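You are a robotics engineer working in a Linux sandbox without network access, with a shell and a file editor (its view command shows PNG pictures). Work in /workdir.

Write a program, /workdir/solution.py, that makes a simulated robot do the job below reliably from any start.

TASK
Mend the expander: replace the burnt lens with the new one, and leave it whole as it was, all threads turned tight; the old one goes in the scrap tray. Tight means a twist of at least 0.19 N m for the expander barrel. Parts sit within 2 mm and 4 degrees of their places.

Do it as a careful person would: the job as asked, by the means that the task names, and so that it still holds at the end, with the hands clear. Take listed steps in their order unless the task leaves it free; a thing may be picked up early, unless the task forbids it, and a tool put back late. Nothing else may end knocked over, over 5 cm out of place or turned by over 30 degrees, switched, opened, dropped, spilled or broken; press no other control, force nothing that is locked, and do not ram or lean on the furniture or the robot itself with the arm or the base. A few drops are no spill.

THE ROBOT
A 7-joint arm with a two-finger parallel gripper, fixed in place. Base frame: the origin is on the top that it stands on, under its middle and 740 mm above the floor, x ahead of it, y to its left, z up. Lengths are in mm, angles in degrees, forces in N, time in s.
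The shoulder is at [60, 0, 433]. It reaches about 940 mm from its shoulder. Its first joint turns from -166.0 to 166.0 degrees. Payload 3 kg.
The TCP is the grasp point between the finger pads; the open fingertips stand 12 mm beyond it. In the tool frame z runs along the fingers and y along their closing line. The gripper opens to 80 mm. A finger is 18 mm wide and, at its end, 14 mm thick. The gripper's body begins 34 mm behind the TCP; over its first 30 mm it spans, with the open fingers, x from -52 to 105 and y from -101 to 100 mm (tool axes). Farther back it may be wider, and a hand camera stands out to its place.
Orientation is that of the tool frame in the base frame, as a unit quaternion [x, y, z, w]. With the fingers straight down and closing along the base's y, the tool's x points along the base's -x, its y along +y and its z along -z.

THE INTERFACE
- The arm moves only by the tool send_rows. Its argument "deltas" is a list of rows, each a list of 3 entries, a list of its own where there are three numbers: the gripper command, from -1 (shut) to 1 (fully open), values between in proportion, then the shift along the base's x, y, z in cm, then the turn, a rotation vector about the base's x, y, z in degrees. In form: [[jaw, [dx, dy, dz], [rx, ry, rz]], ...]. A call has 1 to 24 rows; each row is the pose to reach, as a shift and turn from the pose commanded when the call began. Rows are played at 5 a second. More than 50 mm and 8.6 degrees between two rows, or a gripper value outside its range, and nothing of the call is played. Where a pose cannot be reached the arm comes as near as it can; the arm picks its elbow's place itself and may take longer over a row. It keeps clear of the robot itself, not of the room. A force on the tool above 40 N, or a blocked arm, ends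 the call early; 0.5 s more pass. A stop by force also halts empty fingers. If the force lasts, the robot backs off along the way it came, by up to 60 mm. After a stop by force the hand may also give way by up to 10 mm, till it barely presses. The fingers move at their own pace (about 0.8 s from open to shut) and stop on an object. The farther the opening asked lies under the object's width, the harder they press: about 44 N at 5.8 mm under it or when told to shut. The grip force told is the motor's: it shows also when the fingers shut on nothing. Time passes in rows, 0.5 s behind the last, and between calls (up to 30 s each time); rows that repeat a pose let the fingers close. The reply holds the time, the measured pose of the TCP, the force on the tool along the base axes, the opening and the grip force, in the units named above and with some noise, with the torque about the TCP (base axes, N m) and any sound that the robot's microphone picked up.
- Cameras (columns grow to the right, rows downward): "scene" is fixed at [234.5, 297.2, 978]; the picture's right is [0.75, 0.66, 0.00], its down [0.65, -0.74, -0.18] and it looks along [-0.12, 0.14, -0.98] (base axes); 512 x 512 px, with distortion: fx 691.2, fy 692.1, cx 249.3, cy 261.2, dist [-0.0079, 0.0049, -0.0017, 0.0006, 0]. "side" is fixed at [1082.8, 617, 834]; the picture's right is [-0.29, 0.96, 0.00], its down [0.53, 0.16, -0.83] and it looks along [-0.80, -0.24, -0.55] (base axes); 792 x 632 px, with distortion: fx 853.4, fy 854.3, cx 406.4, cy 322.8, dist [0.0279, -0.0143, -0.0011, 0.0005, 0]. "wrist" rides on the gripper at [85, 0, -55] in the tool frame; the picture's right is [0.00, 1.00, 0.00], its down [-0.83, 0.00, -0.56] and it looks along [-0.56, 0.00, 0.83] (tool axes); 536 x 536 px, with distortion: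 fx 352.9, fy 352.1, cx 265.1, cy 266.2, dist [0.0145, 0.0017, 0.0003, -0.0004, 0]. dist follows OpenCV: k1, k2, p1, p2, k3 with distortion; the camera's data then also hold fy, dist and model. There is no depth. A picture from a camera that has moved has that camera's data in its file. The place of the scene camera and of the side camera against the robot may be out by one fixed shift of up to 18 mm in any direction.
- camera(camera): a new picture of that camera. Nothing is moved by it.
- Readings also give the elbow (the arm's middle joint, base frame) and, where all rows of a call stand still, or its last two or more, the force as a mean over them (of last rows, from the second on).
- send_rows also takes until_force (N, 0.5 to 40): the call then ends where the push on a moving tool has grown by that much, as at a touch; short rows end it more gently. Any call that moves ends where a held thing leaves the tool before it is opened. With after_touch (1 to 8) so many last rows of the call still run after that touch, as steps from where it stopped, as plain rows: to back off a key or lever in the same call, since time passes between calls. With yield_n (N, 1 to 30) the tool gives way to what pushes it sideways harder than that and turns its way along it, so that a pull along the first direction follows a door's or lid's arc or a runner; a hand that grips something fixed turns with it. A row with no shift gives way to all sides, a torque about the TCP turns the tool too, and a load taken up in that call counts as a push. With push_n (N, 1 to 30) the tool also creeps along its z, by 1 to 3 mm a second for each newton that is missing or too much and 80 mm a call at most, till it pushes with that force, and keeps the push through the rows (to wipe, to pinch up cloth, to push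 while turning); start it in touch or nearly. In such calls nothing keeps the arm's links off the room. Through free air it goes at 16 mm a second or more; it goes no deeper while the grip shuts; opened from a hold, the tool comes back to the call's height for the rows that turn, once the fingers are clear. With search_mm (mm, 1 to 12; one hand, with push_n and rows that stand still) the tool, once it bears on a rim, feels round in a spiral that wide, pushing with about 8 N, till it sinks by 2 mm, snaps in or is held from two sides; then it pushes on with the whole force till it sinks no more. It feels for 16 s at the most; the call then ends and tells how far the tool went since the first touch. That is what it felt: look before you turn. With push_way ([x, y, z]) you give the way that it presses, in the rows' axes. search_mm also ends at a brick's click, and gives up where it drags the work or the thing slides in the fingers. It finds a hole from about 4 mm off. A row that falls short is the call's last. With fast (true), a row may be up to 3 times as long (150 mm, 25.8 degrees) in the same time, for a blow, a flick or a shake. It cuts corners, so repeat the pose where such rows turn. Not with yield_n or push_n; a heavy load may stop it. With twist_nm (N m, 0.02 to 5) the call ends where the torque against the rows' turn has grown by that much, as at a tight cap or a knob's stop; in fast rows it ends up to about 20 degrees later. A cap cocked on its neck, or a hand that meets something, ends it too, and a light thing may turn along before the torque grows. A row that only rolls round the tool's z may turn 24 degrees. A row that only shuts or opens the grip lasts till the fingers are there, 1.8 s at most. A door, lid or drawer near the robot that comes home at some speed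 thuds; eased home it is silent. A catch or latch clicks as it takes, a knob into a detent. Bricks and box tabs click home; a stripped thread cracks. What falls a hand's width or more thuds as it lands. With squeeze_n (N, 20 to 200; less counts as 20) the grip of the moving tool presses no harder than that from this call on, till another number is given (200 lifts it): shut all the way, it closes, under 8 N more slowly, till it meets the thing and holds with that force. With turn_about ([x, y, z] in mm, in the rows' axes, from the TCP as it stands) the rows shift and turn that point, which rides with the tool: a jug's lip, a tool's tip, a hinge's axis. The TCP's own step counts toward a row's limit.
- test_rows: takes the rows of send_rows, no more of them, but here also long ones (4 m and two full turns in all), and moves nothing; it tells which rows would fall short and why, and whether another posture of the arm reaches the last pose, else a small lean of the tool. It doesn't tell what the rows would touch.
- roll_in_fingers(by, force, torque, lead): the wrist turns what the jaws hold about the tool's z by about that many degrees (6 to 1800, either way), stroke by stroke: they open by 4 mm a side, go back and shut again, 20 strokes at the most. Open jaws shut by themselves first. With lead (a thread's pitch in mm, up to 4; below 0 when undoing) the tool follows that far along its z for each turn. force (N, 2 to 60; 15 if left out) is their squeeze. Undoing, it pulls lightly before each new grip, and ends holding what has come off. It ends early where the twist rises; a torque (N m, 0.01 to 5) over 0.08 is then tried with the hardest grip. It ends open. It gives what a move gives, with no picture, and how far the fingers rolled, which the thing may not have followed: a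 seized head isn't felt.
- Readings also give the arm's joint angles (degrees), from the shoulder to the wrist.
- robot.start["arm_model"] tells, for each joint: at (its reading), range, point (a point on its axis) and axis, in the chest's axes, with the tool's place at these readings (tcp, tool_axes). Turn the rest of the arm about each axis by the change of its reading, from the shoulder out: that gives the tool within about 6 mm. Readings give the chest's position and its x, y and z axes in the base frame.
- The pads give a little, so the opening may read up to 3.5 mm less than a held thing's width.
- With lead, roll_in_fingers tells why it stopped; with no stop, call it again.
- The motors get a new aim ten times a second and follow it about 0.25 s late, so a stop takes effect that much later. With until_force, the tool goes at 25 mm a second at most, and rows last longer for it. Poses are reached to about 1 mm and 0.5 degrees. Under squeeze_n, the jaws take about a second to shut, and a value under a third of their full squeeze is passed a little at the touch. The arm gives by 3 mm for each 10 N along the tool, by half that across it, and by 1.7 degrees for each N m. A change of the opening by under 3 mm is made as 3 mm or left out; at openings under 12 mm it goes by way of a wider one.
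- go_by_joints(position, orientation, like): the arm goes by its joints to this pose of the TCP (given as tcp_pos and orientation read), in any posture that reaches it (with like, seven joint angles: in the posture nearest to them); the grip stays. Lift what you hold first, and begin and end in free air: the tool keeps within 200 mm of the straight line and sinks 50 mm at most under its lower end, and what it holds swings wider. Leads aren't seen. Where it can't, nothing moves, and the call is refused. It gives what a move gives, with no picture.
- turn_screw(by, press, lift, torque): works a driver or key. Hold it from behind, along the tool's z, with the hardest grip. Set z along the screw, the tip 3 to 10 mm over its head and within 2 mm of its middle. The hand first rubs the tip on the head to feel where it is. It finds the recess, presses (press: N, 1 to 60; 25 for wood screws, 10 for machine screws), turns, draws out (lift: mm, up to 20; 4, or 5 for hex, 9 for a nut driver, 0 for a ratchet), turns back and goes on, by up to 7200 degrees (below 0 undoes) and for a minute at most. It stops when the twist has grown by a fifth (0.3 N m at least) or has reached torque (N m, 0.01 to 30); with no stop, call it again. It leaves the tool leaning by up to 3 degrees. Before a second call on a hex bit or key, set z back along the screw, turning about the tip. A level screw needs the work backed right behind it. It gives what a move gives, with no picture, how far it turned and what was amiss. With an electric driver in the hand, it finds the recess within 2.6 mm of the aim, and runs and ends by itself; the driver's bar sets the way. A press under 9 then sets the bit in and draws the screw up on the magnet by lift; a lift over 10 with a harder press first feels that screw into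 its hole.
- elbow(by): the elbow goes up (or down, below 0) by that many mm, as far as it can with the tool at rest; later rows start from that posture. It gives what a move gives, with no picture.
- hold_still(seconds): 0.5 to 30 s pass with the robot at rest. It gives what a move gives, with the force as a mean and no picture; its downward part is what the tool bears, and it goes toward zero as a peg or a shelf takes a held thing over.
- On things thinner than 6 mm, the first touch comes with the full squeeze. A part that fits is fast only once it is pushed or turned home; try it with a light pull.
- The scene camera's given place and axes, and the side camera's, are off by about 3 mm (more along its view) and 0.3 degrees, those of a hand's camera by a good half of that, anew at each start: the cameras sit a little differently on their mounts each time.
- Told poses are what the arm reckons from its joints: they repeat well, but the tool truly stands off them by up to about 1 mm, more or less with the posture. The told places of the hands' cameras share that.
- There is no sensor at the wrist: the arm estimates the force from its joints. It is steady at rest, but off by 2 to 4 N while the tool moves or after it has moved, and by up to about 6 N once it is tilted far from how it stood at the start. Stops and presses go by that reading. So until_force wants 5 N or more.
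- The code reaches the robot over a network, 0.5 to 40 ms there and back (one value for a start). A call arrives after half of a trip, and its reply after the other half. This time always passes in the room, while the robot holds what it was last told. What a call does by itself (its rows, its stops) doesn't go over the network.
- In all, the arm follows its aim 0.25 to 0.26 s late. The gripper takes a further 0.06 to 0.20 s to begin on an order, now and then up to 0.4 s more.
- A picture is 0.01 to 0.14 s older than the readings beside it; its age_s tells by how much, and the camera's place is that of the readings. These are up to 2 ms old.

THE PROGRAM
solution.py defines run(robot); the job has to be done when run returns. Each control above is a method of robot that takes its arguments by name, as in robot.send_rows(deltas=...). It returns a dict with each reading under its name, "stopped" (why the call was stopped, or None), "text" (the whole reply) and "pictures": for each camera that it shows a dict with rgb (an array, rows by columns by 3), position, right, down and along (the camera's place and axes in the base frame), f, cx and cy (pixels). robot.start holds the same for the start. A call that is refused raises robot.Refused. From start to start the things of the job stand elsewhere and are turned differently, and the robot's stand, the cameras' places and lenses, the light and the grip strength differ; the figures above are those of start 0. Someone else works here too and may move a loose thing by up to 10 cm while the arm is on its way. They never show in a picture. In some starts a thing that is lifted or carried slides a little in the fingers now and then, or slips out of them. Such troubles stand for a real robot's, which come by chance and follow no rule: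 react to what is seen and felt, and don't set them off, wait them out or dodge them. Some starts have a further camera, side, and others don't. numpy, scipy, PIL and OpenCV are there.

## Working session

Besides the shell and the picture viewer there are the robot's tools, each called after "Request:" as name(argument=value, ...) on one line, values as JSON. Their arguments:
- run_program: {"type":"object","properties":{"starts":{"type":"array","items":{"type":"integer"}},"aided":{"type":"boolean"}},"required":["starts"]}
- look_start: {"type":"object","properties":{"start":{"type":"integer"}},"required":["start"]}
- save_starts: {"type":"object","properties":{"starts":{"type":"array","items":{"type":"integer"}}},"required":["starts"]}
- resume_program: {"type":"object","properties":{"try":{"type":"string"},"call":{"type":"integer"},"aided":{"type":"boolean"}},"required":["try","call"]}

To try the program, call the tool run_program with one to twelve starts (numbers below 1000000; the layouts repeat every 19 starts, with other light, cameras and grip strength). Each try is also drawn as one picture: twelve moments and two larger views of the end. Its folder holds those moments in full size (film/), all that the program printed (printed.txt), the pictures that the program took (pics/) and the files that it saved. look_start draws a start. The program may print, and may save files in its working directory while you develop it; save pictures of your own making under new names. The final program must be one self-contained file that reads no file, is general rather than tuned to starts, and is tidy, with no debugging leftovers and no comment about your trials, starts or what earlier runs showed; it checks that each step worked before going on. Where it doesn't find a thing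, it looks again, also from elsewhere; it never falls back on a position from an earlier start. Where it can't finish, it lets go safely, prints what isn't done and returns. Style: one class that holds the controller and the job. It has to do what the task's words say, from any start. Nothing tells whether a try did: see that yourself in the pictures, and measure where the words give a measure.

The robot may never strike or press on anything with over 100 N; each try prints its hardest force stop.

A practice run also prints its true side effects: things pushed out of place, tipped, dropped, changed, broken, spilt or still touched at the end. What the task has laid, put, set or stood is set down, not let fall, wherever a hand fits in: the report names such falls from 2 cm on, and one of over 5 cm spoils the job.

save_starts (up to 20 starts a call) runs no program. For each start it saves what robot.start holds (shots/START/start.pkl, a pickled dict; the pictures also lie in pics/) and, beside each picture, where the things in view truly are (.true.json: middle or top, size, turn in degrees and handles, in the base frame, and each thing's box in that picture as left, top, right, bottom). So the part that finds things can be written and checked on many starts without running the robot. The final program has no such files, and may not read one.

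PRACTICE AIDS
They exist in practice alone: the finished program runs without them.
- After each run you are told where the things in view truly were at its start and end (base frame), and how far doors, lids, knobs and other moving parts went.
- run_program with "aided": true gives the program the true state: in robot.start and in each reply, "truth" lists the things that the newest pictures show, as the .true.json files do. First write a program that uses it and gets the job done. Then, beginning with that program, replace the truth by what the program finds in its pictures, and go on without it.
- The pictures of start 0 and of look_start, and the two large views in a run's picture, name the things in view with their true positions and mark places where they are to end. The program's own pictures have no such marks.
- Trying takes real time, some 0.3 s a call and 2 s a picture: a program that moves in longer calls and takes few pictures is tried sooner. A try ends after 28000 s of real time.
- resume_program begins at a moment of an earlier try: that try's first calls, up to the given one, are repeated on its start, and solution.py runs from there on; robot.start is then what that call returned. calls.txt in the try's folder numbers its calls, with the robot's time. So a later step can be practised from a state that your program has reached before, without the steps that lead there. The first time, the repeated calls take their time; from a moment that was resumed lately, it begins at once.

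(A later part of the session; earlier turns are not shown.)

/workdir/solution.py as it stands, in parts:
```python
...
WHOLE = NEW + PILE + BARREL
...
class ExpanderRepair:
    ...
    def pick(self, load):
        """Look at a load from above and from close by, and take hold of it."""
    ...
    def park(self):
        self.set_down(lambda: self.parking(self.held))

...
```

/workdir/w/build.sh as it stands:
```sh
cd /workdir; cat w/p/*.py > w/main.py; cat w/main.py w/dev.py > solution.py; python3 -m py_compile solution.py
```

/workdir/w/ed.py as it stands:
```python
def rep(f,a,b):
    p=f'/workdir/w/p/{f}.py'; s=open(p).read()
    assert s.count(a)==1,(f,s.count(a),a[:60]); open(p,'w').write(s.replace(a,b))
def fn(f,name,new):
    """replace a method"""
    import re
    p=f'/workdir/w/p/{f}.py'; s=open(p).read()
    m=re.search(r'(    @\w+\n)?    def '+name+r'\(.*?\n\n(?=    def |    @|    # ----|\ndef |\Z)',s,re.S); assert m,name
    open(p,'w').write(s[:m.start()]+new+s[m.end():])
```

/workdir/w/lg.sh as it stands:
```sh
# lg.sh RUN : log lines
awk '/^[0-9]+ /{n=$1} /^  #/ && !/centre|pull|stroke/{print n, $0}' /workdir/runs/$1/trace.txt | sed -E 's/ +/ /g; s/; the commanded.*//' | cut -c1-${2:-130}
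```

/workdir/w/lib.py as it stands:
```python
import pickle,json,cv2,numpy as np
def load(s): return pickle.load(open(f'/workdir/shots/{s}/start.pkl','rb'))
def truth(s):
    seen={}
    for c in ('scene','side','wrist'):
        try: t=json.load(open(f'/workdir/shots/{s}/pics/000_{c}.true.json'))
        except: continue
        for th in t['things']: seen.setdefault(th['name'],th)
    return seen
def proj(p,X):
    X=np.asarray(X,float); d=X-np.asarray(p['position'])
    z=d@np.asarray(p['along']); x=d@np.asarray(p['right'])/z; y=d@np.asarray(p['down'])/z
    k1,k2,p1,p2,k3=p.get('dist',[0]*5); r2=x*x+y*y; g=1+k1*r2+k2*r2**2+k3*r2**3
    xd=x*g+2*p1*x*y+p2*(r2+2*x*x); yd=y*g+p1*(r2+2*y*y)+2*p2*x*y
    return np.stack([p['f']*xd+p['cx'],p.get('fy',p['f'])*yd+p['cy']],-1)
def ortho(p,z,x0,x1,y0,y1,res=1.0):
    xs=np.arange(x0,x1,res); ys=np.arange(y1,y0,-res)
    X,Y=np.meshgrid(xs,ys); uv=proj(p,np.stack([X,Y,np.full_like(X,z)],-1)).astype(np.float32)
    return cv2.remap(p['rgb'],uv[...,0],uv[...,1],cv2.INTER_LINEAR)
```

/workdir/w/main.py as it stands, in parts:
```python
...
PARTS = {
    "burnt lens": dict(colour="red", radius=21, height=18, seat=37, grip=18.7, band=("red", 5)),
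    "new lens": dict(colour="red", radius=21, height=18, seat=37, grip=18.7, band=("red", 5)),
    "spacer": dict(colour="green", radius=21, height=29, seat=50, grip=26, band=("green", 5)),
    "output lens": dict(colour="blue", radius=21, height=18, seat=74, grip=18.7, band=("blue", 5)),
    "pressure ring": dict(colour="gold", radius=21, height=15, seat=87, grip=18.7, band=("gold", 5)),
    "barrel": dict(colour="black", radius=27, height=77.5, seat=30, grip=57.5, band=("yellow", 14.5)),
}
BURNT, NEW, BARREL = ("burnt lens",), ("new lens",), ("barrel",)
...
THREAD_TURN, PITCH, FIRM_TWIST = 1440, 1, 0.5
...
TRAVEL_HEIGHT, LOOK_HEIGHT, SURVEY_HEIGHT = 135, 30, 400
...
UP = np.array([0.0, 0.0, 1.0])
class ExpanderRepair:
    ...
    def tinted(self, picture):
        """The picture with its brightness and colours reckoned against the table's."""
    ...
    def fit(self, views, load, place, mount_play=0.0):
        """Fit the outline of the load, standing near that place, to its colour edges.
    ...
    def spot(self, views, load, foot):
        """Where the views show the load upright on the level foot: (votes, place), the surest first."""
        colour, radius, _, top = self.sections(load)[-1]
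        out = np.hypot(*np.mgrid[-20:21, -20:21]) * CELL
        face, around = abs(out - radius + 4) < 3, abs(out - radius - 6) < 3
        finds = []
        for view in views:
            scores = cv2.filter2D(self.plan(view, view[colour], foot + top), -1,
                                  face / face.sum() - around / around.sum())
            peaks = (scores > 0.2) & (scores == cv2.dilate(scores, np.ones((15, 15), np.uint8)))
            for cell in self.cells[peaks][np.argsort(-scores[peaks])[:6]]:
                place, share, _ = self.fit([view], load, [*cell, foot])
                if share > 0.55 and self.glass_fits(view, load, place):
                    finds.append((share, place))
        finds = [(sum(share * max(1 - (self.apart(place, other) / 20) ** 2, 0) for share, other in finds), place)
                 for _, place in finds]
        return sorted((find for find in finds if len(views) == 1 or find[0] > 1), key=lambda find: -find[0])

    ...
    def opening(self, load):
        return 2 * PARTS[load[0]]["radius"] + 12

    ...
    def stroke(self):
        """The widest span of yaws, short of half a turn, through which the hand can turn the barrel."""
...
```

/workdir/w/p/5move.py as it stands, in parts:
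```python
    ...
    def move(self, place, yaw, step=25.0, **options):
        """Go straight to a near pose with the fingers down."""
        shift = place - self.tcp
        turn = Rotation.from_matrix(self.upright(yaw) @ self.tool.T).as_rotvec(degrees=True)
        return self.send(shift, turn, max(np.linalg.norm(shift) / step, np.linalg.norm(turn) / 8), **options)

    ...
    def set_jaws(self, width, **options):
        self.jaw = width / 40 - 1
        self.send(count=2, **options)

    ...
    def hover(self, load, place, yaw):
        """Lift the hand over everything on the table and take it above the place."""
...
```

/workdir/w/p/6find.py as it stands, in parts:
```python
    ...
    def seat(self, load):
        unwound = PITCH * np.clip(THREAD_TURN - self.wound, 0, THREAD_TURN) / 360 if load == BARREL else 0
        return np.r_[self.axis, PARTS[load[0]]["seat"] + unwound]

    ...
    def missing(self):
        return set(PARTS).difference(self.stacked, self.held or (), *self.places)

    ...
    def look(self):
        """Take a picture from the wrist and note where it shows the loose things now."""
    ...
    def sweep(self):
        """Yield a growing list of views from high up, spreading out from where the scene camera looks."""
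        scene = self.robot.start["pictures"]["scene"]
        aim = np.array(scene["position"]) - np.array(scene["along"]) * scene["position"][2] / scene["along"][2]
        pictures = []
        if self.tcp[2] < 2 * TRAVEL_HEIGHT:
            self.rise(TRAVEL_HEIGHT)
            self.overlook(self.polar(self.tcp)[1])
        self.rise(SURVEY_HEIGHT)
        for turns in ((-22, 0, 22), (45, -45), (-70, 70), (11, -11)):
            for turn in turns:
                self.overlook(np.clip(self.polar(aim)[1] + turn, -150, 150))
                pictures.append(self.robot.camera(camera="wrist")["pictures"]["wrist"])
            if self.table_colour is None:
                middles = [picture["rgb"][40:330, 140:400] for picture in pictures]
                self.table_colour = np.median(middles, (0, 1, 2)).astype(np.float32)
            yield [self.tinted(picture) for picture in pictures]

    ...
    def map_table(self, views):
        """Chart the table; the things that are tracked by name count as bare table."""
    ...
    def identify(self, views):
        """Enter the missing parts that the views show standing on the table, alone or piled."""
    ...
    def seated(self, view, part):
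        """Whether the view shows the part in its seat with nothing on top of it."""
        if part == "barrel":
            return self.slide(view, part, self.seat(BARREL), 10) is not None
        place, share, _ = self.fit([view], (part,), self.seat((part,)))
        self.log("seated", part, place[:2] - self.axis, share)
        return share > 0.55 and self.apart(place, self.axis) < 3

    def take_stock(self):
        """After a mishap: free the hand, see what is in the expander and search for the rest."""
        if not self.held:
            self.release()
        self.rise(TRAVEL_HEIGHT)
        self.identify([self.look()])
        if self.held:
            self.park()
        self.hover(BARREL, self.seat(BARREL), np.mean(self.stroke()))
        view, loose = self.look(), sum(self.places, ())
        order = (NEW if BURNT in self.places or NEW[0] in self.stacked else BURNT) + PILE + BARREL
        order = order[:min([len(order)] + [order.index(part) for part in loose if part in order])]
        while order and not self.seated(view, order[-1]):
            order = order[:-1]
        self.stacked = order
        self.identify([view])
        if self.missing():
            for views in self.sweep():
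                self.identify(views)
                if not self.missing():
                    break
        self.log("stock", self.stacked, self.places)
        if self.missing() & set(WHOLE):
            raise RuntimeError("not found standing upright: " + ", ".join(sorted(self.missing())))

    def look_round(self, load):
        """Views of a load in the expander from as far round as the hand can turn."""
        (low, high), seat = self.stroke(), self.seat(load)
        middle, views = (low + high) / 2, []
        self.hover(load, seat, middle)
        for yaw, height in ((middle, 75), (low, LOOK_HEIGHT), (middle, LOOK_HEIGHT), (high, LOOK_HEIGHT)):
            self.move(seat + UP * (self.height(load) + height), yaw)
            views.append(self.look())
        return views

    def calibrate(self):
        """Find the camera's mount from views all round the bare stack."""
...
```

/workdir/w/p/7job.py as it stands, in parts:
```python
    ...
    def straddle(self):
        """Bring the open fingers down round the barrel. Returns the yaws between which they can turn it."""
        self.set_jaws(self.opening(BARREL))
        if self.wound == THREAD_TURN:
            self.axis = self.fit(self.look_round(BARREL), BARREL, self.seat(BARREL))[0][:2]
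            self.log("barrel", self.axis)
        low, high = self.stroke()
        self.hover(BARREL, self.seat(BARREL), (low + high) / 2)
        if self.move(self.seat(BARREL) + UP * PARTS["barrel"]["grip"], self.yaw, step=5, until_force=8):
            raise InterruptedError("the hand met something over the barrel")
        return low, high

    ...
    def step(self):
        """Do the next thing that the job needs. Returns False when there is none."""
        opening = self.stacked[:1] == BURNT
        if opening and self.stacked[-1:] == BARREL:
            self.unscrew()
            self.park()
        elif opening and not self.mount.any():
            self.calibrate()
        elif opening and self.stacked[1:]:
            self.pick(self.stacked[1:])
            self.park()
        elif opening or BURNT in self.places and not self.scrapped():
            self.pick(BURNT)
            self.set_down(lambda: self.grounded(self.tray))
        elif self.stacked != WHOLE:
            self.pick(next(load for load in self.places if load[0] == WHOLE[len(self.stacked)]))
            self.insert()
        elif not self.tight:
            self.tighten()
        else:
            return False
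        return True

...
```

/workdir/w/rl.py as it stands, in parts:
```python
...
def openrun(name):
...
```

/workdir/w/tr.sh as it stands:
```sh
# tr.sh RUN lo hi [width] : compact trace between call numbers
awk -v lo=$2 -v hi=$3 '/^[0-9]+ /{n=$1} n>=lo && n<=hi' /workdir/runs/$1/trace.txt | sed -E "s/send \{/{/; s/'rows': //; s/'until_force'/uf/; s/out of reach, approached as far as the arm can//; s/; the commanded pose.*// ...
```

View /workdir/w/a.png

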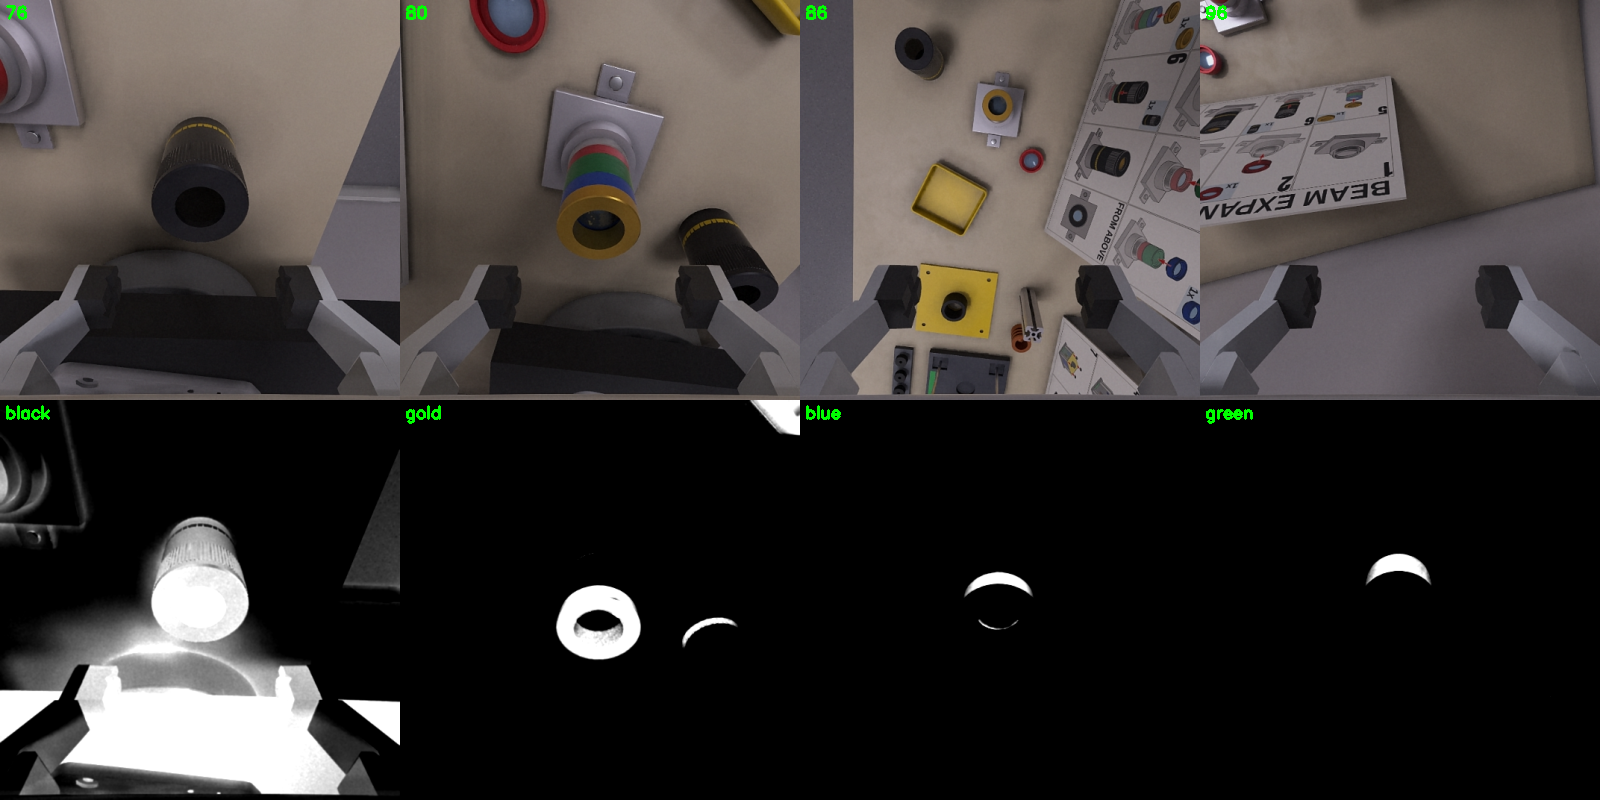

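```bash
cd /workdir/w; cat > t7.py <<'EOF'
from rl import *
for s in (20,22,23,25,27,29,30,32,33,35,36,37):
    e,P=openrun(f'027_start{s}'); m=e.mount.copy(); e.mount=np.zeros(3)
    ks=sorted(P)[3:7]; V=[e.tinted(P[k]) for k in ks]
    ax=np.array(P[ks[0]]['truth']['expander barrel']['centre'][:2],float); t=np.array(P[ks[0]]['last']['tcp_pos'])
    p0,s0,_=e.fit(V,BARREL,np.r_[t[:2],30]); p1,s1,m1=e.fit(V,BARREL,np.r_[t[:2],30],3)
    print(s,'pile',m,'barrel',m1,'diff',m1-m,'| %.2f %.2f'%(s0,s1),p0[:2]-ax,p1[:2]-ax)
EOF
python3 t7.py
```

```text
20 pile [-0.06 -1.25 -1.54] barrel [-0.04 -0.65 -0.65] diff [0.02 0.6  0.89] | 0.92 0.91 [0.59 0.78] [0.71 0.62]
22 pile [ 0.55 -1.25 -0.25] barrel [ 0.53 -0.63  1.  ] diff [-0.02  0.62  1.25] | 0.79 0.91 [-1.15  0.  ] [-0.66 -0.29]
23 pile [-0.24 -0.83 -2.13] barrel [-0.35 -0.2  -1.27] diff [-0.11  0.63  0.86] | 0.92 0.92 [0.01 0.06] [ 0.31 -0.03]
25 pile [ 0.13  0.06 -3.42] barrel [-0.08  0.74 -1.92] diff [-0.21  0.68  1.5 ] | 0.72 0.90 [-0.21 -0.54] [-0.25 -0.31]
27 pile [-1.08 -0.27 -4.54] barrel [-1.12  0.31 -3.44] diff [-0.04  0.58  1.1 ] | 0.59 0.91 [-0.13 -0.78] [-1.05 -0.57]
29 pile [ 0.93  0.66 -1.47] barrel [ 1.    1.3  -0.87] diff [0.07 0.64 0.6 ] | 0.66 0.90 [0.36 1.45] [-0.4  0.3]
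30 pile [0. 0. 0.] barrel [-0.12  1.5  -6.85] diff [-0.12  1.5  -6.85] | 0.37 0.91 [ 0.41 -0.55] [ 0.53 -1.17]
32 pile [ 0.26  0.37 -3.06] barrel [ 0.45  0.95 -2.25] diff [0.19 0.58 0.81] | 0.63 0.92 [ 1.11 -0.43] [ 0.73 -0.77]
33 pile [-0.16  1.4  -2.47] barrel [-0.29  2.02 -1.6 ] diff [-0.13  0.62  0.87] | 0.51 0.90 [ 0.04 -1.25] [-0.61  0.26]
35 pile [ 0.97  0.99 -2.23] barrel [ 0.89  1.56 -1.39] diff [-0.08  0.57  0.84] | 0.61 0.90 [ 0.57 -0.76] [-0.16  0.43]
36 pile [-1.65  0.5   1.49] barrel [-1.86  1.01  2.21] diff [-0.21  0.51  0.72] | 0.66 0.89 [-1.83 -0.94] [-0.56  0.54]
37 pile [ 0.88 -2.77 -3.48] barrel [ 1.07 -2.09 -2.36] diff [0.19 0.68 1.12] | 0.58 0.93 [-1.63  0.54] [0.49 0.69]
```

```bash
cd /workdir/w; cat > t7.py <<'EOF'
from rl import *
D=[]
for s in (20,22,23,25,27,29,32,33,35,36,37):
    e,P=openrun(f'027_start{s}'); m=e.mount.copy(); e.mount=np.zeros(3)
    ks=sorted(P)[3:7]; V=[e.tinted(P[k]) for k in ks]; t=np.array(P[ks[0]]['last']['tcp_pos'])
    D.append((e,V,t,m))
for r,h in ((27,77.5),(27.2,77.5),(27.3,77.5),(27,78),(27.2,77),(27.4,77)):
    PARTS['barrel'].update(radius=r,height=h); d=[];sh=[]
    for e,V,t,m in D:
        p1,s1,m1=e.fit(V,BARREL,np.r_[t[:2],30],3); d.append(m1-m); sh.append(s1)
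    print(r,h,np.mean(d,0),np.std(d,0),np.mean(sh))
EOF
python3 t7.py
```

```text
27 77.5 [-0.03  0.61  0.96] [0.13 0.05 0.25] 0.9088184
27.2 77.5 [-0.04  0.56  0.28] [0.13 0.04 0.25] 0.9074064
27.3 77.5 [-0.04  0.53 -0.06] [0.14 0.04 0.25] 0.90635055
27 78 [-0.03  0.81  0.37] [0.13 0.04 0.24] 0.91040796
27.2 77 [-0.04  0.36  0.87] [0.13 0.05 0.25] 0.9057741
27.4 77 [-0.04  0.3   0.18] [0.14 0.04 0.26] 0.90478426
```

```bash
cd /workdir/w; cat > e.py <<'EOF'
from ed import *
rep('0head','radius=27, height=77.5, seat=30','radius=27.5, height=77, seat=30')
fn('6find','look_round','')
fn('6find','calibrate','')
rep('6find','''        for turns in ((-22, 0, 22), (45, -45), (-70, 70), (11, -11)):''','''        for turns in ((-22, 0, 22), (33, -33), (-11, 11)):''')
fn('6find','survey','''    def look_round(self):
        """Views of the expander from as far round as the hand can turn."""
        (low, high), top = self.stroke(), self.seat(BARREL) + UP * self.height(BARREL)
        middle, views = (low + high) / 2, []
        self.hover(BARREL, self.seat(BARREL), middle)
        for yaw, height in ((middle, 75), (low, LOOK_HEIGHT), (middle, LOOK_HEIGHT), (high, LOOK_HEIGHT)):
            self.move(top + UP * height, yaw)
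            views.append(self.look())
        return views

    def survey(self):
        """Find the expander, the new lens, the tray and the bare table, and how the camera sits on its mount."""
        for views in self.sweep():
            barrels, lenses = self.spot(views, BARREL, PARTS["barrel"]["seat"]), self.spot(views, NEW, 0)
            trays = [tray for tray in map(self.spot_tray, views) if tray is not None]
            if barrels and lenses and trays:
                self.axis, self.places[NEW], self.tray = barrels[0][1][:2], lenses[0][1], trays[-1]
                self.map_table(views)
                place, share, mount = self.fit(self.look_round(), BARREL, self.seat(BARREL), mount_play=3)
                self.log("calibrated", place[:2], share, mount)
                if share > 0.45:
                    self.axis, self.mount = place[:2], mount
                    return
        raise RuntimeError("the expander, the new lens and the tray were not all found")

''')
rep('6find','''        self.hover(BARREL, self.seat(BARREL), np.mean(self.stroke()))
        view, loose = self.look(), sum(self.places, ())
''','''        views, loose = self.look_round(), sum(self.places, ())
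''')
rep('6find','''not self.seated(view, order[-1]):''','''not any(self.seated(view, order[-1]) for view in views):''')
rep('6find','''        self.identify([view])
        if self.missing():''','''        for view in views:
            self.identify([view])
        if self.missing():''')
rep('7job','''        self.set_jaws(self.opening(BARREL))
        if self.wound == THREAD_TURN:
            self.axis = self.fit(self.look_round(BARREL), BARREL, self.seat(BARREL))[0][:2]
            self.log("barrel", self.axis)
        low, high = self.stroke()
''','''        low, high = self.stroke()
        self.set_jaws(self.opening(BARREL))
''')
rep('7job','''        elif opening and not self.mount.any():
            self.calibrate()
''','')
EOF
python3 e.py; cd ..; sh w/build.sh; grep -n "def \|# ----" w/p/6find.py; for s in 20 22 23 25 27 29 32 33 35 36 37; do echo -n "$s: "; grep -hE "# hold" runs/027_start$s/trace.txt | sed -E 's/\[.*//; s/# hold//' | tr -d '\n' | sed -E 's/ +/ /g'; echo; done
```

```text
1:    # ---- keeping track of things ----
3:    def seat(self, load):
7:    def in_tray(self, place):
10:    def grounded(self, place):
14:    def missing(self):
17:    def unclaimed(self, load, place):
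22:    def look(self):
38:    def sweep(self):
56:    def look_round(self):
66:    def survey(self):
81:    def map_table(self, views):
93:    def identify(self, views):
102:    def seated(self, view, part):
110:    def take_stock(self):
20:  barrel -3.25 spacer -1.75 burnt lens -1.0 new lens 0.0 spacer -0.75 barrel -1.0 
22:  barrel -2.25 spacer 0.0 burnt lens 0.75 new lens 0.0 spacer -0.5 barrel -0.5 
23:  barrel -2.5 spacer -0.75 burnt lens -1.25 new lens -0.25 spacer 0.25 barrel -0.25 
25:  barrel 1.0 spacer 0.75 burnt lens 0.75 new lens -0.5 spacer 0.25 barrel -2.0 
27:  barrel -1.5 spacer -1.0 burnt lens -0.5 new lens 0.25 spacer -0.5 barrel -0.75 barrel -0.5 
29:  barrel -0.75 spacer -0.5 burnt lens 1.0 new lens 0.0 spacer 0.25 barrel -1.5 
32:  barrel 2.5 spacer 0.5 burnt lens 0.75 new lens -1.0 spacer -0.25 barrel -1.0 
33:  barrel 2.5 spacer 1.0 burnt lens 0.75 new lens 0.5 spacer 0.0 barrel -0.75 
35:  barrel 1.5 spacer 0.75 spacer 1.0 burnt lens 0.75 new lens 0.0 spacer -0.5 barrel -2.0 
36:  barrel 2.5 spacer -0.25 burnt lens 0.0 new lens -0.25 spacer 0.25 barrel -0.5 
37:  barrel -5.0 spacer -1.75 burnt lens -0.5 new lens 0.0 spacer 0.25 barrel -1.0 
```

Request:
run_program(starts=[30,38,39,40,41,42,43,44,45,46,47,48], aided=true)

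```text
start 30: the program ran to its end; ended at 383 s after 247 calls; force stops 0; side effects: none; picture: runs/028_start30/film.png
truly, at the start (base frame, mm): new lens middle [168.0, -356.0, 9.0], turned -170.0 degrees; output lens middle [97.0, -280.0, 83.0], turned -90.0 degrees; pressure ring middle [97.0, -280.0, 95.0], turned -90.0 degrees; expander barrel middle [97.0, -280.0, 69.0], turned -90.0 degrees; exp scrap top [30.0, -448.0, 4.0], turned -21.0 degrees; slotted post middle [207.0, -635.0, 55.0], turned -92.0 degrees; scrap tray middle [30.0, -448.0, 13.0], turned -21.0 degrees; guard roof middle [62.0, -670.0, 16.0], turned -90.0 degrees; beam dump middle [207.0, -725.0, 18.0], turned -90.0 degrees
truly, at the end (base frame, mm): new lens middle [97.0, -280.0, 46.0], turned -162.0 degrees; output lens middle [96.0, -280.0, 83.0], turned -165.0 degrees; pressure ring middle [97.0, -279.0, 95.0], turned -165.0 degrees; expander barrel middle [97.0, -280.0, 69.0], turned -101.0 degrees; burnt lens middle [30.0, -448.0, 13.0], turned 105.0 degrees; exp scrap top [30.0, -448.0, 4.0], turned -21.0 degrees; expander leaflet middle [337.0, -291.0, 133.0], turned -97.0 degrees; scrap tray middle [30.0, -448.0, 13.0], turned -21.0 degrees; slotted post middle [207.0, -635.0, 55.0], turned -92.0 degrees
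The expander is mended.

start 38: the program ran to its end; ended at 389 s after 248 calls; force stops 0; side effects: none; picture: runs/028_start38/film.png
truly, at the start (base frame, mm): new lens middle [234.0, 335.0, 9.0], turned 35.0 degrees; output lens middle [94.0, 302.0, 83.0], turned 45.0 degrees; pressure ring middle [94.0, 302.0, 95.0], turned 45.0 degrees; expander barrel middle [94.0, 302.0, 69.0], turned 45.0 degrees; exp scrap top [122.0, 473.0, 4.0], turned 52.0 degrees; expander leaflet middle [-66.0, 603.0, 133.0], turned 42.0 degrees; scrap tray middle [122.0, 473.0, 13.0], turned 52.0 degrees
truly, at the end (base frame, mm): new lens middle [94.0, 302.0, 46.0], turned 88.0 degrees; output lens middle [95.0, 302.0, 83.0], turned 18.0 degrees; pressure ring middle [95.0, 301.0, 95.0], turned 18.0 degrees; expander barrel middle [94.0, 302.0, 69.0], turned 63.0 degrees; burnt lens middle [123.0, 471.0, 13.0], turned -34.0 degrees; exp scrap top [122.0, 473.0, 4.0], turned 52.0 degrees; scrap tray middle [122.0, 473.0, 13.0], turned 52.0 degrees; expander leaflet middle [-66.0, 603.0, 133.0], turned 42.0 degrees
The expander is mended.

start 39: the program ran to its end; ended at 375 s after 236 calls; force stops 0; side effects: none; picture: runs/028_start39/film.png
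truly, at the start (base frame, mm): new lens middle [30.0, -475.0, 9.0], turned 64.0 degrees; output lens middle [97.0, -280.0, 83.0], turned -90.0 degrees; pressure ring middle [97.0, -280.0, 95.0], turned -90.0 degrees; expander barrel middle [97.0, -280.0, 69.0], turned -90.0 degrees; exp scrap top [163.0, -451.0, 4.0], turned -103.0 degrees; expander leaflet middle [396.0, -194.0, 133.0], turned -93.0 degrees; scrap tray middle [163.0, -451.0, 13.0], turned -103.0 degrees; slotted post middle [207.0, -635.0, 55.0], turned -92.0 degrees
truly, at the end (base frame, mm): new lens middle [97.0, -280.0, 46.0], turned 58.0 degrees; output lens middle [97.0, -280.0, 83.0], turned 164.0 degrees; pressure ring middle [97.0, -280.0, 95.0], turned 164.0 degrees; expander barrel middle [97.0, -280.0, 69.0], turned -100.0 degrees; burnt lens middle [162.0, -451.0, 13.0], turned -157.0 degrees; exp scrap top [163.0, -451.0, 4.0], turned -103.0 degrees; scrap tray middle [163.0, -451.0, 13.0], turned -103.0 degrees; slotted post middle [207.0, -635.0, 55.0], turned -92.0 degrees
The expander is mended.

start 40: the program ran to its end; ended at 384 s after 240 calls; force stops 0; side effects: none; picture: runs/028_start40/film.png
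truly, at the start (base frame, mm): new lens middle [262.0, -25.0, 9.0], turned 94.0 degrees; output lens middle [280.0, 47.0, 83.0], turned 0.0 degrees; pressure ring middle [280.0, 47.0, 95.0], turned 0.0 degrees; expander barrel middle [280.0, 47.0, 69.0], turned 0.0 degrees; exp scrap top [495.0, 92.0, 4.0], turned -2.0 degrees; expander leaflet middle [165.0, 327.0, 133.0], turned -12.0 degrees
truly, at the end (base frame, mm): new lens middle [280.0, 47.0, 46.0], turned 93.0 degrees; output lens middle [280.0, 48.0, 83.0], turned 148.0 degrees; pressure ring middle [280.0, 48.0, 95.0], turned 148.0 degrees; expander barrel middle [280.0, 47.0, 69.0], turned -30.0 degrees; burnt lens middle [494.0, 91.0, 13.0], turned -60.0 degrees; exp scrap top [495.0, 92.0, 4.0], turned -2.0 degrees; scrap tray middle [495.0, 92.0, 13.0], turned -2.0 degrees; slotted post middle [635.0, 157.0, 55.0], turned -2.0 degrees
The expander is mended.

start 41: the program ran to its end; ended at 420 s after 264 calls; force stops 0; side effects: none; picture: runs/028_start41/film.png
truly, at the start (base frame, mm): new lens middle [297.0, -6.0, 9.0], turned 123.0 degrees; output lens middle [280.0, 147.0, 83.0], turned 0.0 degrees; pressure ring middle [280.0, 147.0, 95.0], turned 0.0 degrees; expander barrel middle [280.0, 147.0, 69.0], turned 0.0 degrees; exp scrap top [411.0, 175.0, 4.0], turned -78.0 degrees; expander leaflet middle [303.0, 429.0, 133.0], turned 12.0 degrees; scrap tray middle [411.0, 175.0, 13.0], turned -78.0 degrees
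truly, at the end (base frame, mm): new lens middle [280.0, 147.0, 46.0], turned 123.0 degrees; output lens middle [280.0, 147.0, 83.0], turned 117.0 degrees; pressure ring middle [280.0, 147.0, 95.0], turned 117.0 degrees; expander barrel middle [280.0, 147.0, 69.0], turned -86.0 degrees; burnt lens middle [412.0, 175.0, 13.0], turned -63.0 degrees; exp scrap top [411.0, 175.0, 4.0], turned -78.0 degrees; expander leaflet middle [303.0, 429.0, 133.0], turned 12.0 degrees; scrap tray middle [411.0, 175.0, 13.0], turned -78.0 degrees; slotted post middle [635.0, 257.0, 55.0], turned -2.0 degrees
The expander is mended.

start 42: the program ran to its end; ended at 396 s after 248 calls; force stops 0; side effects: none; picture: runs/028_start42/film.png
truly, at the start (base frame, mm): new lens middle [180.0, -280.0, 9.0], turned 153.0 degrees; output lens middle [97.0, -280.0, 83.0], turned -90.0 degrees; pressure ring middle [97.0, -280.0, 95.0], turned -90.0 degrees; expander barrel middle [97.0, -280.0, 69.0], turned -90.0 degrees; exp scrap top [175.0, -489.0, 4.0], turned -88.0 degrees
truly, at the end (base frame, mm): new lens middle [97.0, -280.0, 46.0], turned 159.0 degrees; output lens middle [97.0, -280.0, 83.0], turned -90.0 degrees; pressure ring middle [97.0, -279.0, 95.0], turned -90.0 degrees; expander barrel middle [97.0, -280.0, 69.0], turned -139.0 degrees; burnt lens middle [173.0, -490.0, 13.0], turned -151.0 degrees; exp scrap top [175.0, -489.0, 4.0], turned -88.0 degrees; scrap tray middle [175.0, -489.0, 13.0], turned -88.0 degrees; expander leaflet middle [364.0, -250.0, 133.0], turned -95.0 degrees; slotted post middle [207.0, -635.0, 55.0], turned -92.0 degrees
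The expander is mended.

start 43: the program ran to its end; ended at 447 s after 301 calls; force stops 0; side effects: none; picture: runs/028_start43/film.png
truly, at the start (base frame, mm): new lens middle [64.0, 331.0, 9.0], turned -2.0 degrees; output lens middle [129.0, 267.0, 83.0], turned 45.0 degrees; pressure ring middle [129.0, 267.0, 95.0], turned 45.0 degrees; expander barrel middle [129.0, 267.0, 69.0], turned 45.0 degrees; exp scrap top [282.0, 204.0, 4.0], turned -112.0 degrees; expander leaflet middle [-78.0, 443.0, 133.0], turned 54.0 degrees; scrap tray middle [282.0, 204.0, 13.0], turned -112.0 degrees; slotted post middle [303.0, 595.0, 55.0], turned 43.0 degrees; guard roof middle [430.0, 518.0, 16.0], turned 45.0 degrees
truly, at the end (base frame, mm): new lens middle [129.0, 267.0, 46.0], turned 109.0 degrees; output lens middle [130.0, 267.0, 83.0], turned 9.0 degrees; pressure ring middle [130.0, 267.0, 95.0], turned 8.0 degrees; expander barrel middle [129.0, 267.0, 69.0], turned -20.0 degrees; burnt lens middle [286.0, 208.0, 13.0], turned 66.0 degrees; exp scrap top [282.0, 204.0, 4.0], turned -112.0 degrees; expander leaflet middle [-78.0, 443.0, 133.0], turned 54.0 degrees; slotted post middle [303.0, 595.0, 55.0], turned 43.0 degrees; scrap tray middle [282.0, 204.0, 13.0], turned -112.0 degrees
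The expander is mended.

start 44: the program ran to its end; ended at 409 s after 255 calls; force stops 0; side effects: none; picture: runs/028_start44/film.png
truly, at the start (base frame, mm): new lens middle [4.0, -293.0, 9.0], turned 114.0 degrees; output lens middle [97.0, -280.0, 83.0], turned -90.0 degrees; pressure ring middle [97.0, -280.0, 95.0], turned -90.0 degrees; expander barrel middle [97.0, -280.0, 69.0], turned -90.0 degrees; exp scrap top [118.0, -437.0, 4.0], turned 117.0 degrees; scrap tray middle [118.0, -437.0, 13.0], turned 117.0 degrees; guard roof middle [62.0, -670.0, 16.0], turned -90.0 degrees; slotted post middle [207.0, -635.0, 55.0], turned -92.0 degrees
truly, at the end (base frame, mm): new lens middle [97.0, -280.0, 46.0], turned 109.0 degrees; output lens middle [97.0, -280.0, 83.0], turned 168.0 degrees; pressure ring middle [97.0, -280.0, 95.0], turned 168.0 degrees; expander barrel middle [97.0, -280.0, 69.0], turned -104.0 degrees; burnt lens middle [119.0, -437.0, 13.0], turned -114.0 degrees; exp scrap top [118.0, -437.0, 4.0], turned 117.0 degrees; scrap tray middle [118.0, -437.0, 13.0], turned 117.0 degrees; expander leaflet middle [384.0, -355.0, 133.0], turned -93.0 degrees; slotted post middle [207.0, -635.0, 55.0], turned -92.0 degrees
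  ! 159 send [94.8, -281.2, 80.9] stopped in row 4: it sank and bears again, or is held from two sides; the commanded pose i ['the tool went since the first touch: [-1.8, -0.9, -2.9]']
The expander is mended.

start 45: the program ran to its end; ended at 445 s after 273 calls; force stops 0; side effects: none; picture: runs/028_start45/film.png
truly, at the start (base frame, mm): new lens middle [347.0, -17.0, 9.0], turned 150.0 degrees; output lens middle [280.0, 97.0, 83.0], turned 0.0 degrees; pressure ring middle [280.0, 97.0, 95.0], turned 0.0 degrees; expander barrel middle [280.0, 97.0, 69.0], turned 0.0 degrees; exp scrap top [419.0, 124.0, 4.0], turned 118.0 degrees; scrap tray middle [419.0, 124.0, 13.0], turned 118.0 degrees; guard roof middle [670.0, 62.0, 16.0], turned 0.0 degrees; slotted post middle [635.0, 207.0, 55.0], turned -2.0 degrees
truly, at the end (base frame, mm): new lens middle [280.0, 97.0, 46.0], turned 149.0 degrees; output lens middle [280.0, 98.0, 83.0], turned 120.0 degrees; pressure ring middle [280.0, 98.0, 95.0], turned 123.0 degrees; expander barrel middle [280.0, 97.0, 69.0], turned -93.0 degrees; burnt lens middle [422.0, 123.0, 13.0], turned -39.0 degrees; exp scrap top [419.0, 124.0, 4.0], turned 118.0 degrees; scrap tray middle [419.0, 124.0, 13.0], turned 118.0 degrees; expander leaflet middle [304.0, 388.0, 133.0], turned 1.0 degrees; slotted post middle [635.0, 207.0, 55.0], turned -2.0 degrees
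  ! 152 send [512.6, 200.7, 107.8] stopped in row 5: the held thing left the tool; the commanded pose is now the measured one []
Taking stock: the spacer has slipped out of the fingers.
The expander is mended.

start 46: the program ran to its end; ended at 392 s after 243 calls; force stops 0; side effects: none; picture: runs/028_start46/film.png
truly, at the start (base frame, mm): new lens middle [270.0, 280.0, 9.0], turned 39.0 degrees; output lens middle [94.0, 302.0, 83.0], turned 45.0 degrees; pressure ring middle [94.0, 302.0, 95.0], turned 45.0 degrees; expander barrel middle [94.0, 302.0, 69.0], turned 45.0 degrees; exp scrap top [240.0, 414.0, 4.0], turned 160.0 degrees; expander leaflet middle [-78.0, 431.0, 133.0], turned 55.0 degrees; scrap tray middle [240.0, 414.0, 13.0], turned 160.0 degrees; slotted post middle [267.0, 631.0, 55.0], turned 43.0 degrees
truly, at the end (base frame, mm): new lens middle [94.0, 302.0, 46.0], turned 150.0 degrees; output lens middle [95.0, 302.0, 83.0], turned 44.0 degrees; pressure ring middle [95.0, 301.0, 95.0], turned 44.0 degrees; expander barrel middle [94.0, 302.0, 69.0], turned -21.0 degrees; burnt lens middle [240.0, 415.0, 13.0], turned -18.0 degrees; exp scrap top [240.0, 414.0, 4.0], turned 160.0 degrees; expander leaflet middle [-78.0, 431.0, 133.0], turned 55.0 degrees; scrap tray middle [240.0, 414.0, 13.0], turned 160.0 degrees
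The expander is mended.

start 47: the program ran to its end; ended at 385 s after 243 calls; force stops 0; side effects: none; picture: runs/028_start47/film.png
truly, at the start (base frame, mm): new lens middle [261.0, 327.0, 9.0], turned 105.0 degrees; output lens middle [94.0, 302.0, 83.0], turned 45.0 degrees; pressure ring middle [94.0, 302.0, 95.0], turned 45.0 degrees; expander barrel middle [94.0, 302.0, 69.0], turned 45.0 degrees; exp scrap top [178.0, 454.0, 4.0], turned 27.0 degrees; guard roof middle [394.0, 553.0, 16.0], turned 45.0 degrees; scrap tray middle [178.0, 454.0, 13.0], turned 27.0 degrees; slotted post middle [267.0, 631.0, 55.0], turned 43.0 degrees; knurled nut middle [569.0, 586.0, 15.0], turned 45.0 degrees; knurled nut middle [599.0, 616.0, 15.0], turned 45.0 degrees; beam dump middle [331.0, 694.0, 18.0], turned 45.0 degrees
truly, at the end (base frame, mm): new lens middle [94.0, 303.0, 46.0], turned 157.0 degrees; output lens middle [94.0, 303.0, 83.0], turned 19.0 degrees; pressure ring middle [93.0, 302.0, 95.0], turned 19.0 degrees; expander barrel middle [94.0, 302.0, 69.0], turned -47.0 degrees; burnt lens middle [178.0, 455.0, 13.0], turned 33.0 degrees; exp scrap top [179.0, 454.0, 4.0], turned 27.0 degrees; expander leaflet middle [-141.0, 460.0, 133.0], turned 42.0 degrees; scrap tray middle [179.0, 454.0, 13.0], turned 27.0 degrees
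The expander is mended.

start 48: the program ran to its end; ended at 388 s after 244 calls; force stops 0; side effects: none; picture: runs/028_start48/film.png
truly, at the start (base frame, mm): new lens middle [378.0, -21.0, 9.0], turned 133.0 degrees; output lens middle [280.0, 47.0, 83.0], turned 0.0 degrees; pressure ring middle [280.0, 47.0, 95.0], turned 0.0 degrees; expander barrel middle [280.0, 47.0, 69.0], turned 0.0 degrees; exp scrap top [496.0, 13.0, 4.0], turned -84.0 degrees; scrap tray middle [496.0, 13.0, 13.0], turned -84.0 degrees; slotted post middle [635.0, 157.0, 55.0], turned -2.0 degrees; guard roof middle [670.0, 12.0, 16.0], turned 0.0 degrees; beam dump middle [725.0, 157.0, 18.0], turned 0.0 degrees
truly, at the end (base frame, mm): new lens middle [281.0, 47.0, 46.0], turned 139.0 degrees; output lens middle [281.0, 47.0, 83.0], turned -20.0 degrees; pressure ring middle [281.0, 47.0, 95.0], turned -20.0 degrees; expander barrel middle [280.0, 47.0, 69.0], turned -39.0 degrees; burnt lens middle [495.0, 13.0, 13.0], turned 129.0 degrees; exp scrap top [496.0, 13.0, 4.0], turned -84.0 degrees; scrap tray middle [496.0, 13.0, 13.0], turned -84.0 degrees; slotted post middle [635.0, 157.0, 55.0], turned -2.0 degrees; expander leaflet middle [258.0, 286.0, 133.0], turned -13.0 degrees
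The expander is mended.
```

```bash
cd /workdir; cat > w/sm.sh <<'EOF'
# sm.sh PREFIX : one line per run with holds, insertions and twists
for d in /workdir/runs/$1_start*; do echo -n "${d##*start}: "; grep -hE "# (hold|twist|pressed|searched|MISHAP)" $d/trace.txt | sed -E 's/\[.*//; s/# hold//; s/ lens//; s/barrel/B/; s/spacer/S/; s/burnt/o/; s/new/n/; s/# //' | tr -d '\n' | sed -E 's/ +/ /g'; echo; done
EOF
sh w/sm.sh 028; sh w/tr.sh 028_start44 150 165 190;  sh w/tr.sh 028_start45 151 165 230
```

```text
30:  B 0.25 S -0.5 S -0.75 o -1.5 n 0.0 S 1.0 B -1.0 twist 1445.73 0.65 -0.13
38:  B 0.0 S -0.75 o -1.25 n 0.25 S 0.25 B -1.0 twist 1439.14 0.66 0.28 twist 1445.47 0.31 0.06 twist 1454.14 0.91 -0.06
39:  B 0.25 S 0.25 o 0.25 n -0.25 S 0.25 B -1.0 twist 1446.88 0.81 -0.11
40:  B -0.25 S -2.25 o -1.75 n -0.75 S -0.5 B -0.75 twist 1443.89 1.17 0.01
41:  B -0.25 S -1.0 o -0.25 n 0.0 S 0.5 B -0.75 twist 1449.5 0.2 0.0 twist 1454.9 0.44 -0.04
42:  B 0.25 S -0.25 o 0.25 n -0.75 S 0.75 B -1.0 twist 1445.24 0.51 0.17 twist 1450.28 0.6 -0.05
43:  B -0.25 S 0.25 o 0.5 n 1.25 n 2.5 S 1.25 B 1.75 twist 1446.16 0.86 0.0
44:  B -3.0 S -2.0 o -1.5 n -0.5 S 0.0 S 3.75 pressed 3.85 searched 0.75 B -2.25 twist 1442.21 0.54 0.13 twist 1448.06 0.34 0.16 twist 1455.4 1.43 0.14
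45:  B -1.0 S -1.0 o 0.0 n -0.5 MISHAP the S has slipped out of the fingers S 3.0 B -1.0 twist 1448.95 0.49 0.01
46:  B -0.5 S -1.0 o -0.5 n -0.5 S 0.75 B 0.0 twist 1444.81 0.52 0.04
47:  B -2.0 S -1.0 o -1.5 n -1.0 S 0.5 B -0.5 twist 1447.0 0.62 0.0
48:  B -0.75 S -1.75 o -1.75 n 0.0 n 0.75 pressed -0.1 S -1.0 B 0.25 twist 1450.85 0.5 -0.22
150 {'squeeze_n': 40,(2,-1.0,[0.0,0.0,0.0])} R343 t242.0 p[188.1,-183.5,26.4] yaw 175.6 tilt 0.2 F[0.5,0.1,1.2] w41.0 40.7 q[-81,39,9,149,-145,11,76]  
151 {(6,-1.0,[0.0,0.0,112.0])} R350 t243.8 p[188.0,-183.3,138.9] yaw 175.6 tilt 0.3 F[0.1,-0.4,-1.7] w41.0 40.7 q[-47,15,-23,160,-132,-8,67]  
152 go_b {} R355 t245.2 p[96.9,-280.1,138.3] yaw 175.4 tilt 0.2 F[-0.1,0.4,-1.4] w41.0 41.0 q[-68,22,-22,146,-147,-15,63]  
153 test_rows {(5,-1.0,[0.0,-0.0,-65.3])} every row is in reach
154 camera [('spacer tube',[96.0,-280.0,126.0],0),('output lens',[96.0,-280.0,145.0],0),('pressure ring',[96.0,-280.0,156.0],0)]
  # hold spacer 0.0 [ -0.4   0.  -26.4]
155 {uf: 8,(11,-1.0,[0.0,-0.0,-50.9])} R366 t248.6 p[97.1,-280.6,87.6] yaw 175.8 tilt 0.3 F[-1.2,0.2,0.0] w41.0 40.2 q[-82,29,-9,144,-142,-7,56]  
156 {uf: 6,(13,-1.0,[-0.2,0.5,-14.7])} R370 t250.1 p[96.6,-280.1,84.3] yaw 175.8 tilt 0.3 F[-0.6,0.1,1.6] w41.0 40.0 q[-83,30,-8,144,-142,-6,56] stopped in row 5: FORCE
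157 camera [('new lens',[97.0,-280.0,46.0],0),('spacer tube',[96.0,-280.0,69.0],4),('output lens',[96.0,-280.0,91.0],0),('pressure ring',[96.0,-280.0,102.0],0)]
  # hold spacer 3.75 [ -0.4   0.  -26.4]
  # lowered spacer [  97.33 -280.16   50.  ] 4.15
158 {'push_n': 10,(8,-1.0,[0.0,0.0,0.0])} R378 t252.7 p[96.8,-280.1,84.0] yaw 175.8 tilt 0.4 F[-0.1,0.3,8.1] w41.0 40.4 q[-83,30,-8,144,-142,-6,56]  
  # pressed 3.85
159 {'push_n': 10,'search_mm': 3,(4,-1.0,[0.0,0.0,0.0])} R412 t260.8 p[94.8,-281.2,80.9] yaw 177.5 tilt 2.2 F[1.6,-0.4,-1.1] w41.0 40.6 q[-89,31,-4,143,-143,-7,52] stopped in row 4: it sank 
  # searched 0.75
160 {(2,np.float64(0.32),[0.0,0.0,0.0])} R414 t261.9 p[94.8,-281.2,80.9] yaw 177.5 tilt 2.2 F[1.1,-0.5,0.4] w53.0 0.0 q[-89,31,-4,143,-143,-7,52]  
161 {(3,np.float64(0.32),[2.5,1.0,51.1],[-0.7,2.1,-1.9])} R415 t263.2 p[98.2,-280.7,131.7] yaw 175.5 tilt 0.2 F[0.0,-0.5,1.3] w53.0 0.1 q[-69,23,-22,146,-143,-14,58]  
162 camera [('spacer tube',[96.0,-280.0,65.0],0),('output lens',[97.0,-280.0,83.0],0),('pressure ring',[97.0,-280.0,95.0],0)]
  # seated pressure ring [0.88 0.2 ] 1.0
163 {(2,0.68,[0.0,0.0,0.0])} R418 t265.0 p[98.2,-280.8,131.6] yaw 175.6 tilt 0.1 F[0.2,-0.5,1.2] w67.0 0.0 q[-69,23,-22,146,-143,-14,58]  
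164 {(1,0.68,[0.0,0.0,3.4])} R419 t265.7 p[97.2,-280.2,135.1] yaw 175.6 tilt 0.1 F[0.2,0.1,-0.4] w67.0 0.1 q[-68,22,-23,146,-143,-15,59]  
165 go_b {} R421 t269.6 p[-87.9,-195.7,134.6] yaw -91.1 tilt 0.2 F[0.0,-0.6,0.0] w67.0 0.0 q[-123,19,-8,150,-164,-10,-55]  
151 {'squeeze_n': 40,(2,-1.0,[0.0,0.0,0.0])} R353 t242.5 p[512.7,200.5,27.0] yaw 152.9 tilt 0.3 F[-1.1,-0.9,1.7] w41.6 26.2 q[24,43,0,129,0,7,50]  
152 {(6,-1.0,[0.0,0.0,112.0])} R356 t244.0 p[512.6,200.7,107.8] yaw 152.9 tilt 0.2 F[-1.2,0.2,1.0] w0.0 19.1 q[24,30,0,135,1,14,50] stopped in row 5: the held thing left the tool
  # MISHAP the spacer has slipped out of the fingers
153 {(2,np.float64(0.25),[0.0,0.0,0.0])} R357 t245.5 p[512.6,200.8,108.0] yaw 152.9 tilt 0.2 F[-0.9,-0.2,1.3] w50.0 0.1 q[24,30,0,135,1,15,50]  
154 {(2,np.float64(0.25),[0.0,0.0,27.0])} R357 t246.4 p[512.3,200.5,134.8] yaw 152.9 tilt 0.2 F[-1.4,-0.6,0.6] w50.0 0.0 q[24,25,0,136,0,18,50]  
155 camera [('spacer tube',[511.0,194.0,15.0],0),('output lens',[511.0,194.0,33.0],0),('pressure ring',[513.0,197.0,48.0],13),('knurled nut',[817.0,-38.0,15.0],0),('knurled nut',[859.0,-38.0,15.0],0)]
  # identified ('spacer','output lens','pressure ring') [512.99 196.25   0.  ]
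156 {(1,np.float64(0.25),[0.0,0.0,6.2])} R362 t249.1 p[512.6,200.6,140.9] yaw 152.9 tilt 0.2 F[-0.6,-0.6,0.8] w50.0 0.0 q[24,24,0,136,0,18,50]  
157 go_b {} R364 t251.6 p[457.3,175.9,141.6] yaw -93.0 tilt 14.8 F[-1.1,1.5,0.3] w50.0 0.1 q[26,20,-10,145,-74,3,4]  
158 go_b {} R366 t254.0 p[278.7,97.4,140.8] yaw 26.3 tilt 0.2 F[-1.2,0.6,1.6] w50.0 0.1 q[35,17,-22,155,-143,-10,-48]  
159 {(2,np.float64(0.25),[0.2,-0.3,45.2])} R367 t255.0 p[278.7,96.8,185.8] yaw 26.3 tilt 0.3 F[-0.9,-0.3,1.8] w50.0 0.1 q[59,11,-42,154,-156,-19,-32]  
160 camera []
161 {(11,np.float64(0.25),[0.2,0.3,-44.8],[-0.2,-0.2,-84.9])} R371 t258.5 p[279.3,97.6,140.9] yaw -58.3 tilt 0.1 F[-1.3,-0.2,1.6] w50.0 0.1 q[48,17,-41,162,-113,-12,0]  
162 camera []
163 {(11,np.float64(0.25),[-0.4,-0.5,0.1],[0.0,-0.1,84.8])} R375 t262.0 p[279.4,96.7,141.8] yaw 26.3 tilt 0.2 F[-1.5,0.6,2.1] w50.0 0.0 q[34,16,-21,155,-145,-10,-47]  
164 camera []
165 {(11,np.float64(0.25),[-0.5,0.4,-0.8],[-0.2,-0.0,85.1])} R379 t265.8 p[278.5,97.3,141.0] yaw 111.8 tilt 0.1 F[-0.4,-0.8,0.9] w50.0 0.1 q[30,17,-13,152,-159,-11,-113]  
```

```bash
cd /workdir; cat > w/cyc.py <<'EOF'

_step = ExpanderRepair.step
def _cyc(self):
    if not hasattr(self, 'cycle'): self.cycle, self.undo = 0, False
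    if self.cycle < 3 and (self.stacked == WHOLE or self.undo):
        self.undo = True
        if not self.stacked: self.undo = False; self.cycle += 1; self.log('CYCLE', self.cycle); return True
        self.pick(BARREL if self.stacked[-1:] == BARREL else self.stacked[1:] or NEW); self.park(); return True
    return self.stacked != WHOLE and _step(self)
ExpanderRepair.step = _cyc
EOF
sh w/build.sh; cat w/cyc.py >> solution.py
```

```text
(no output)
```

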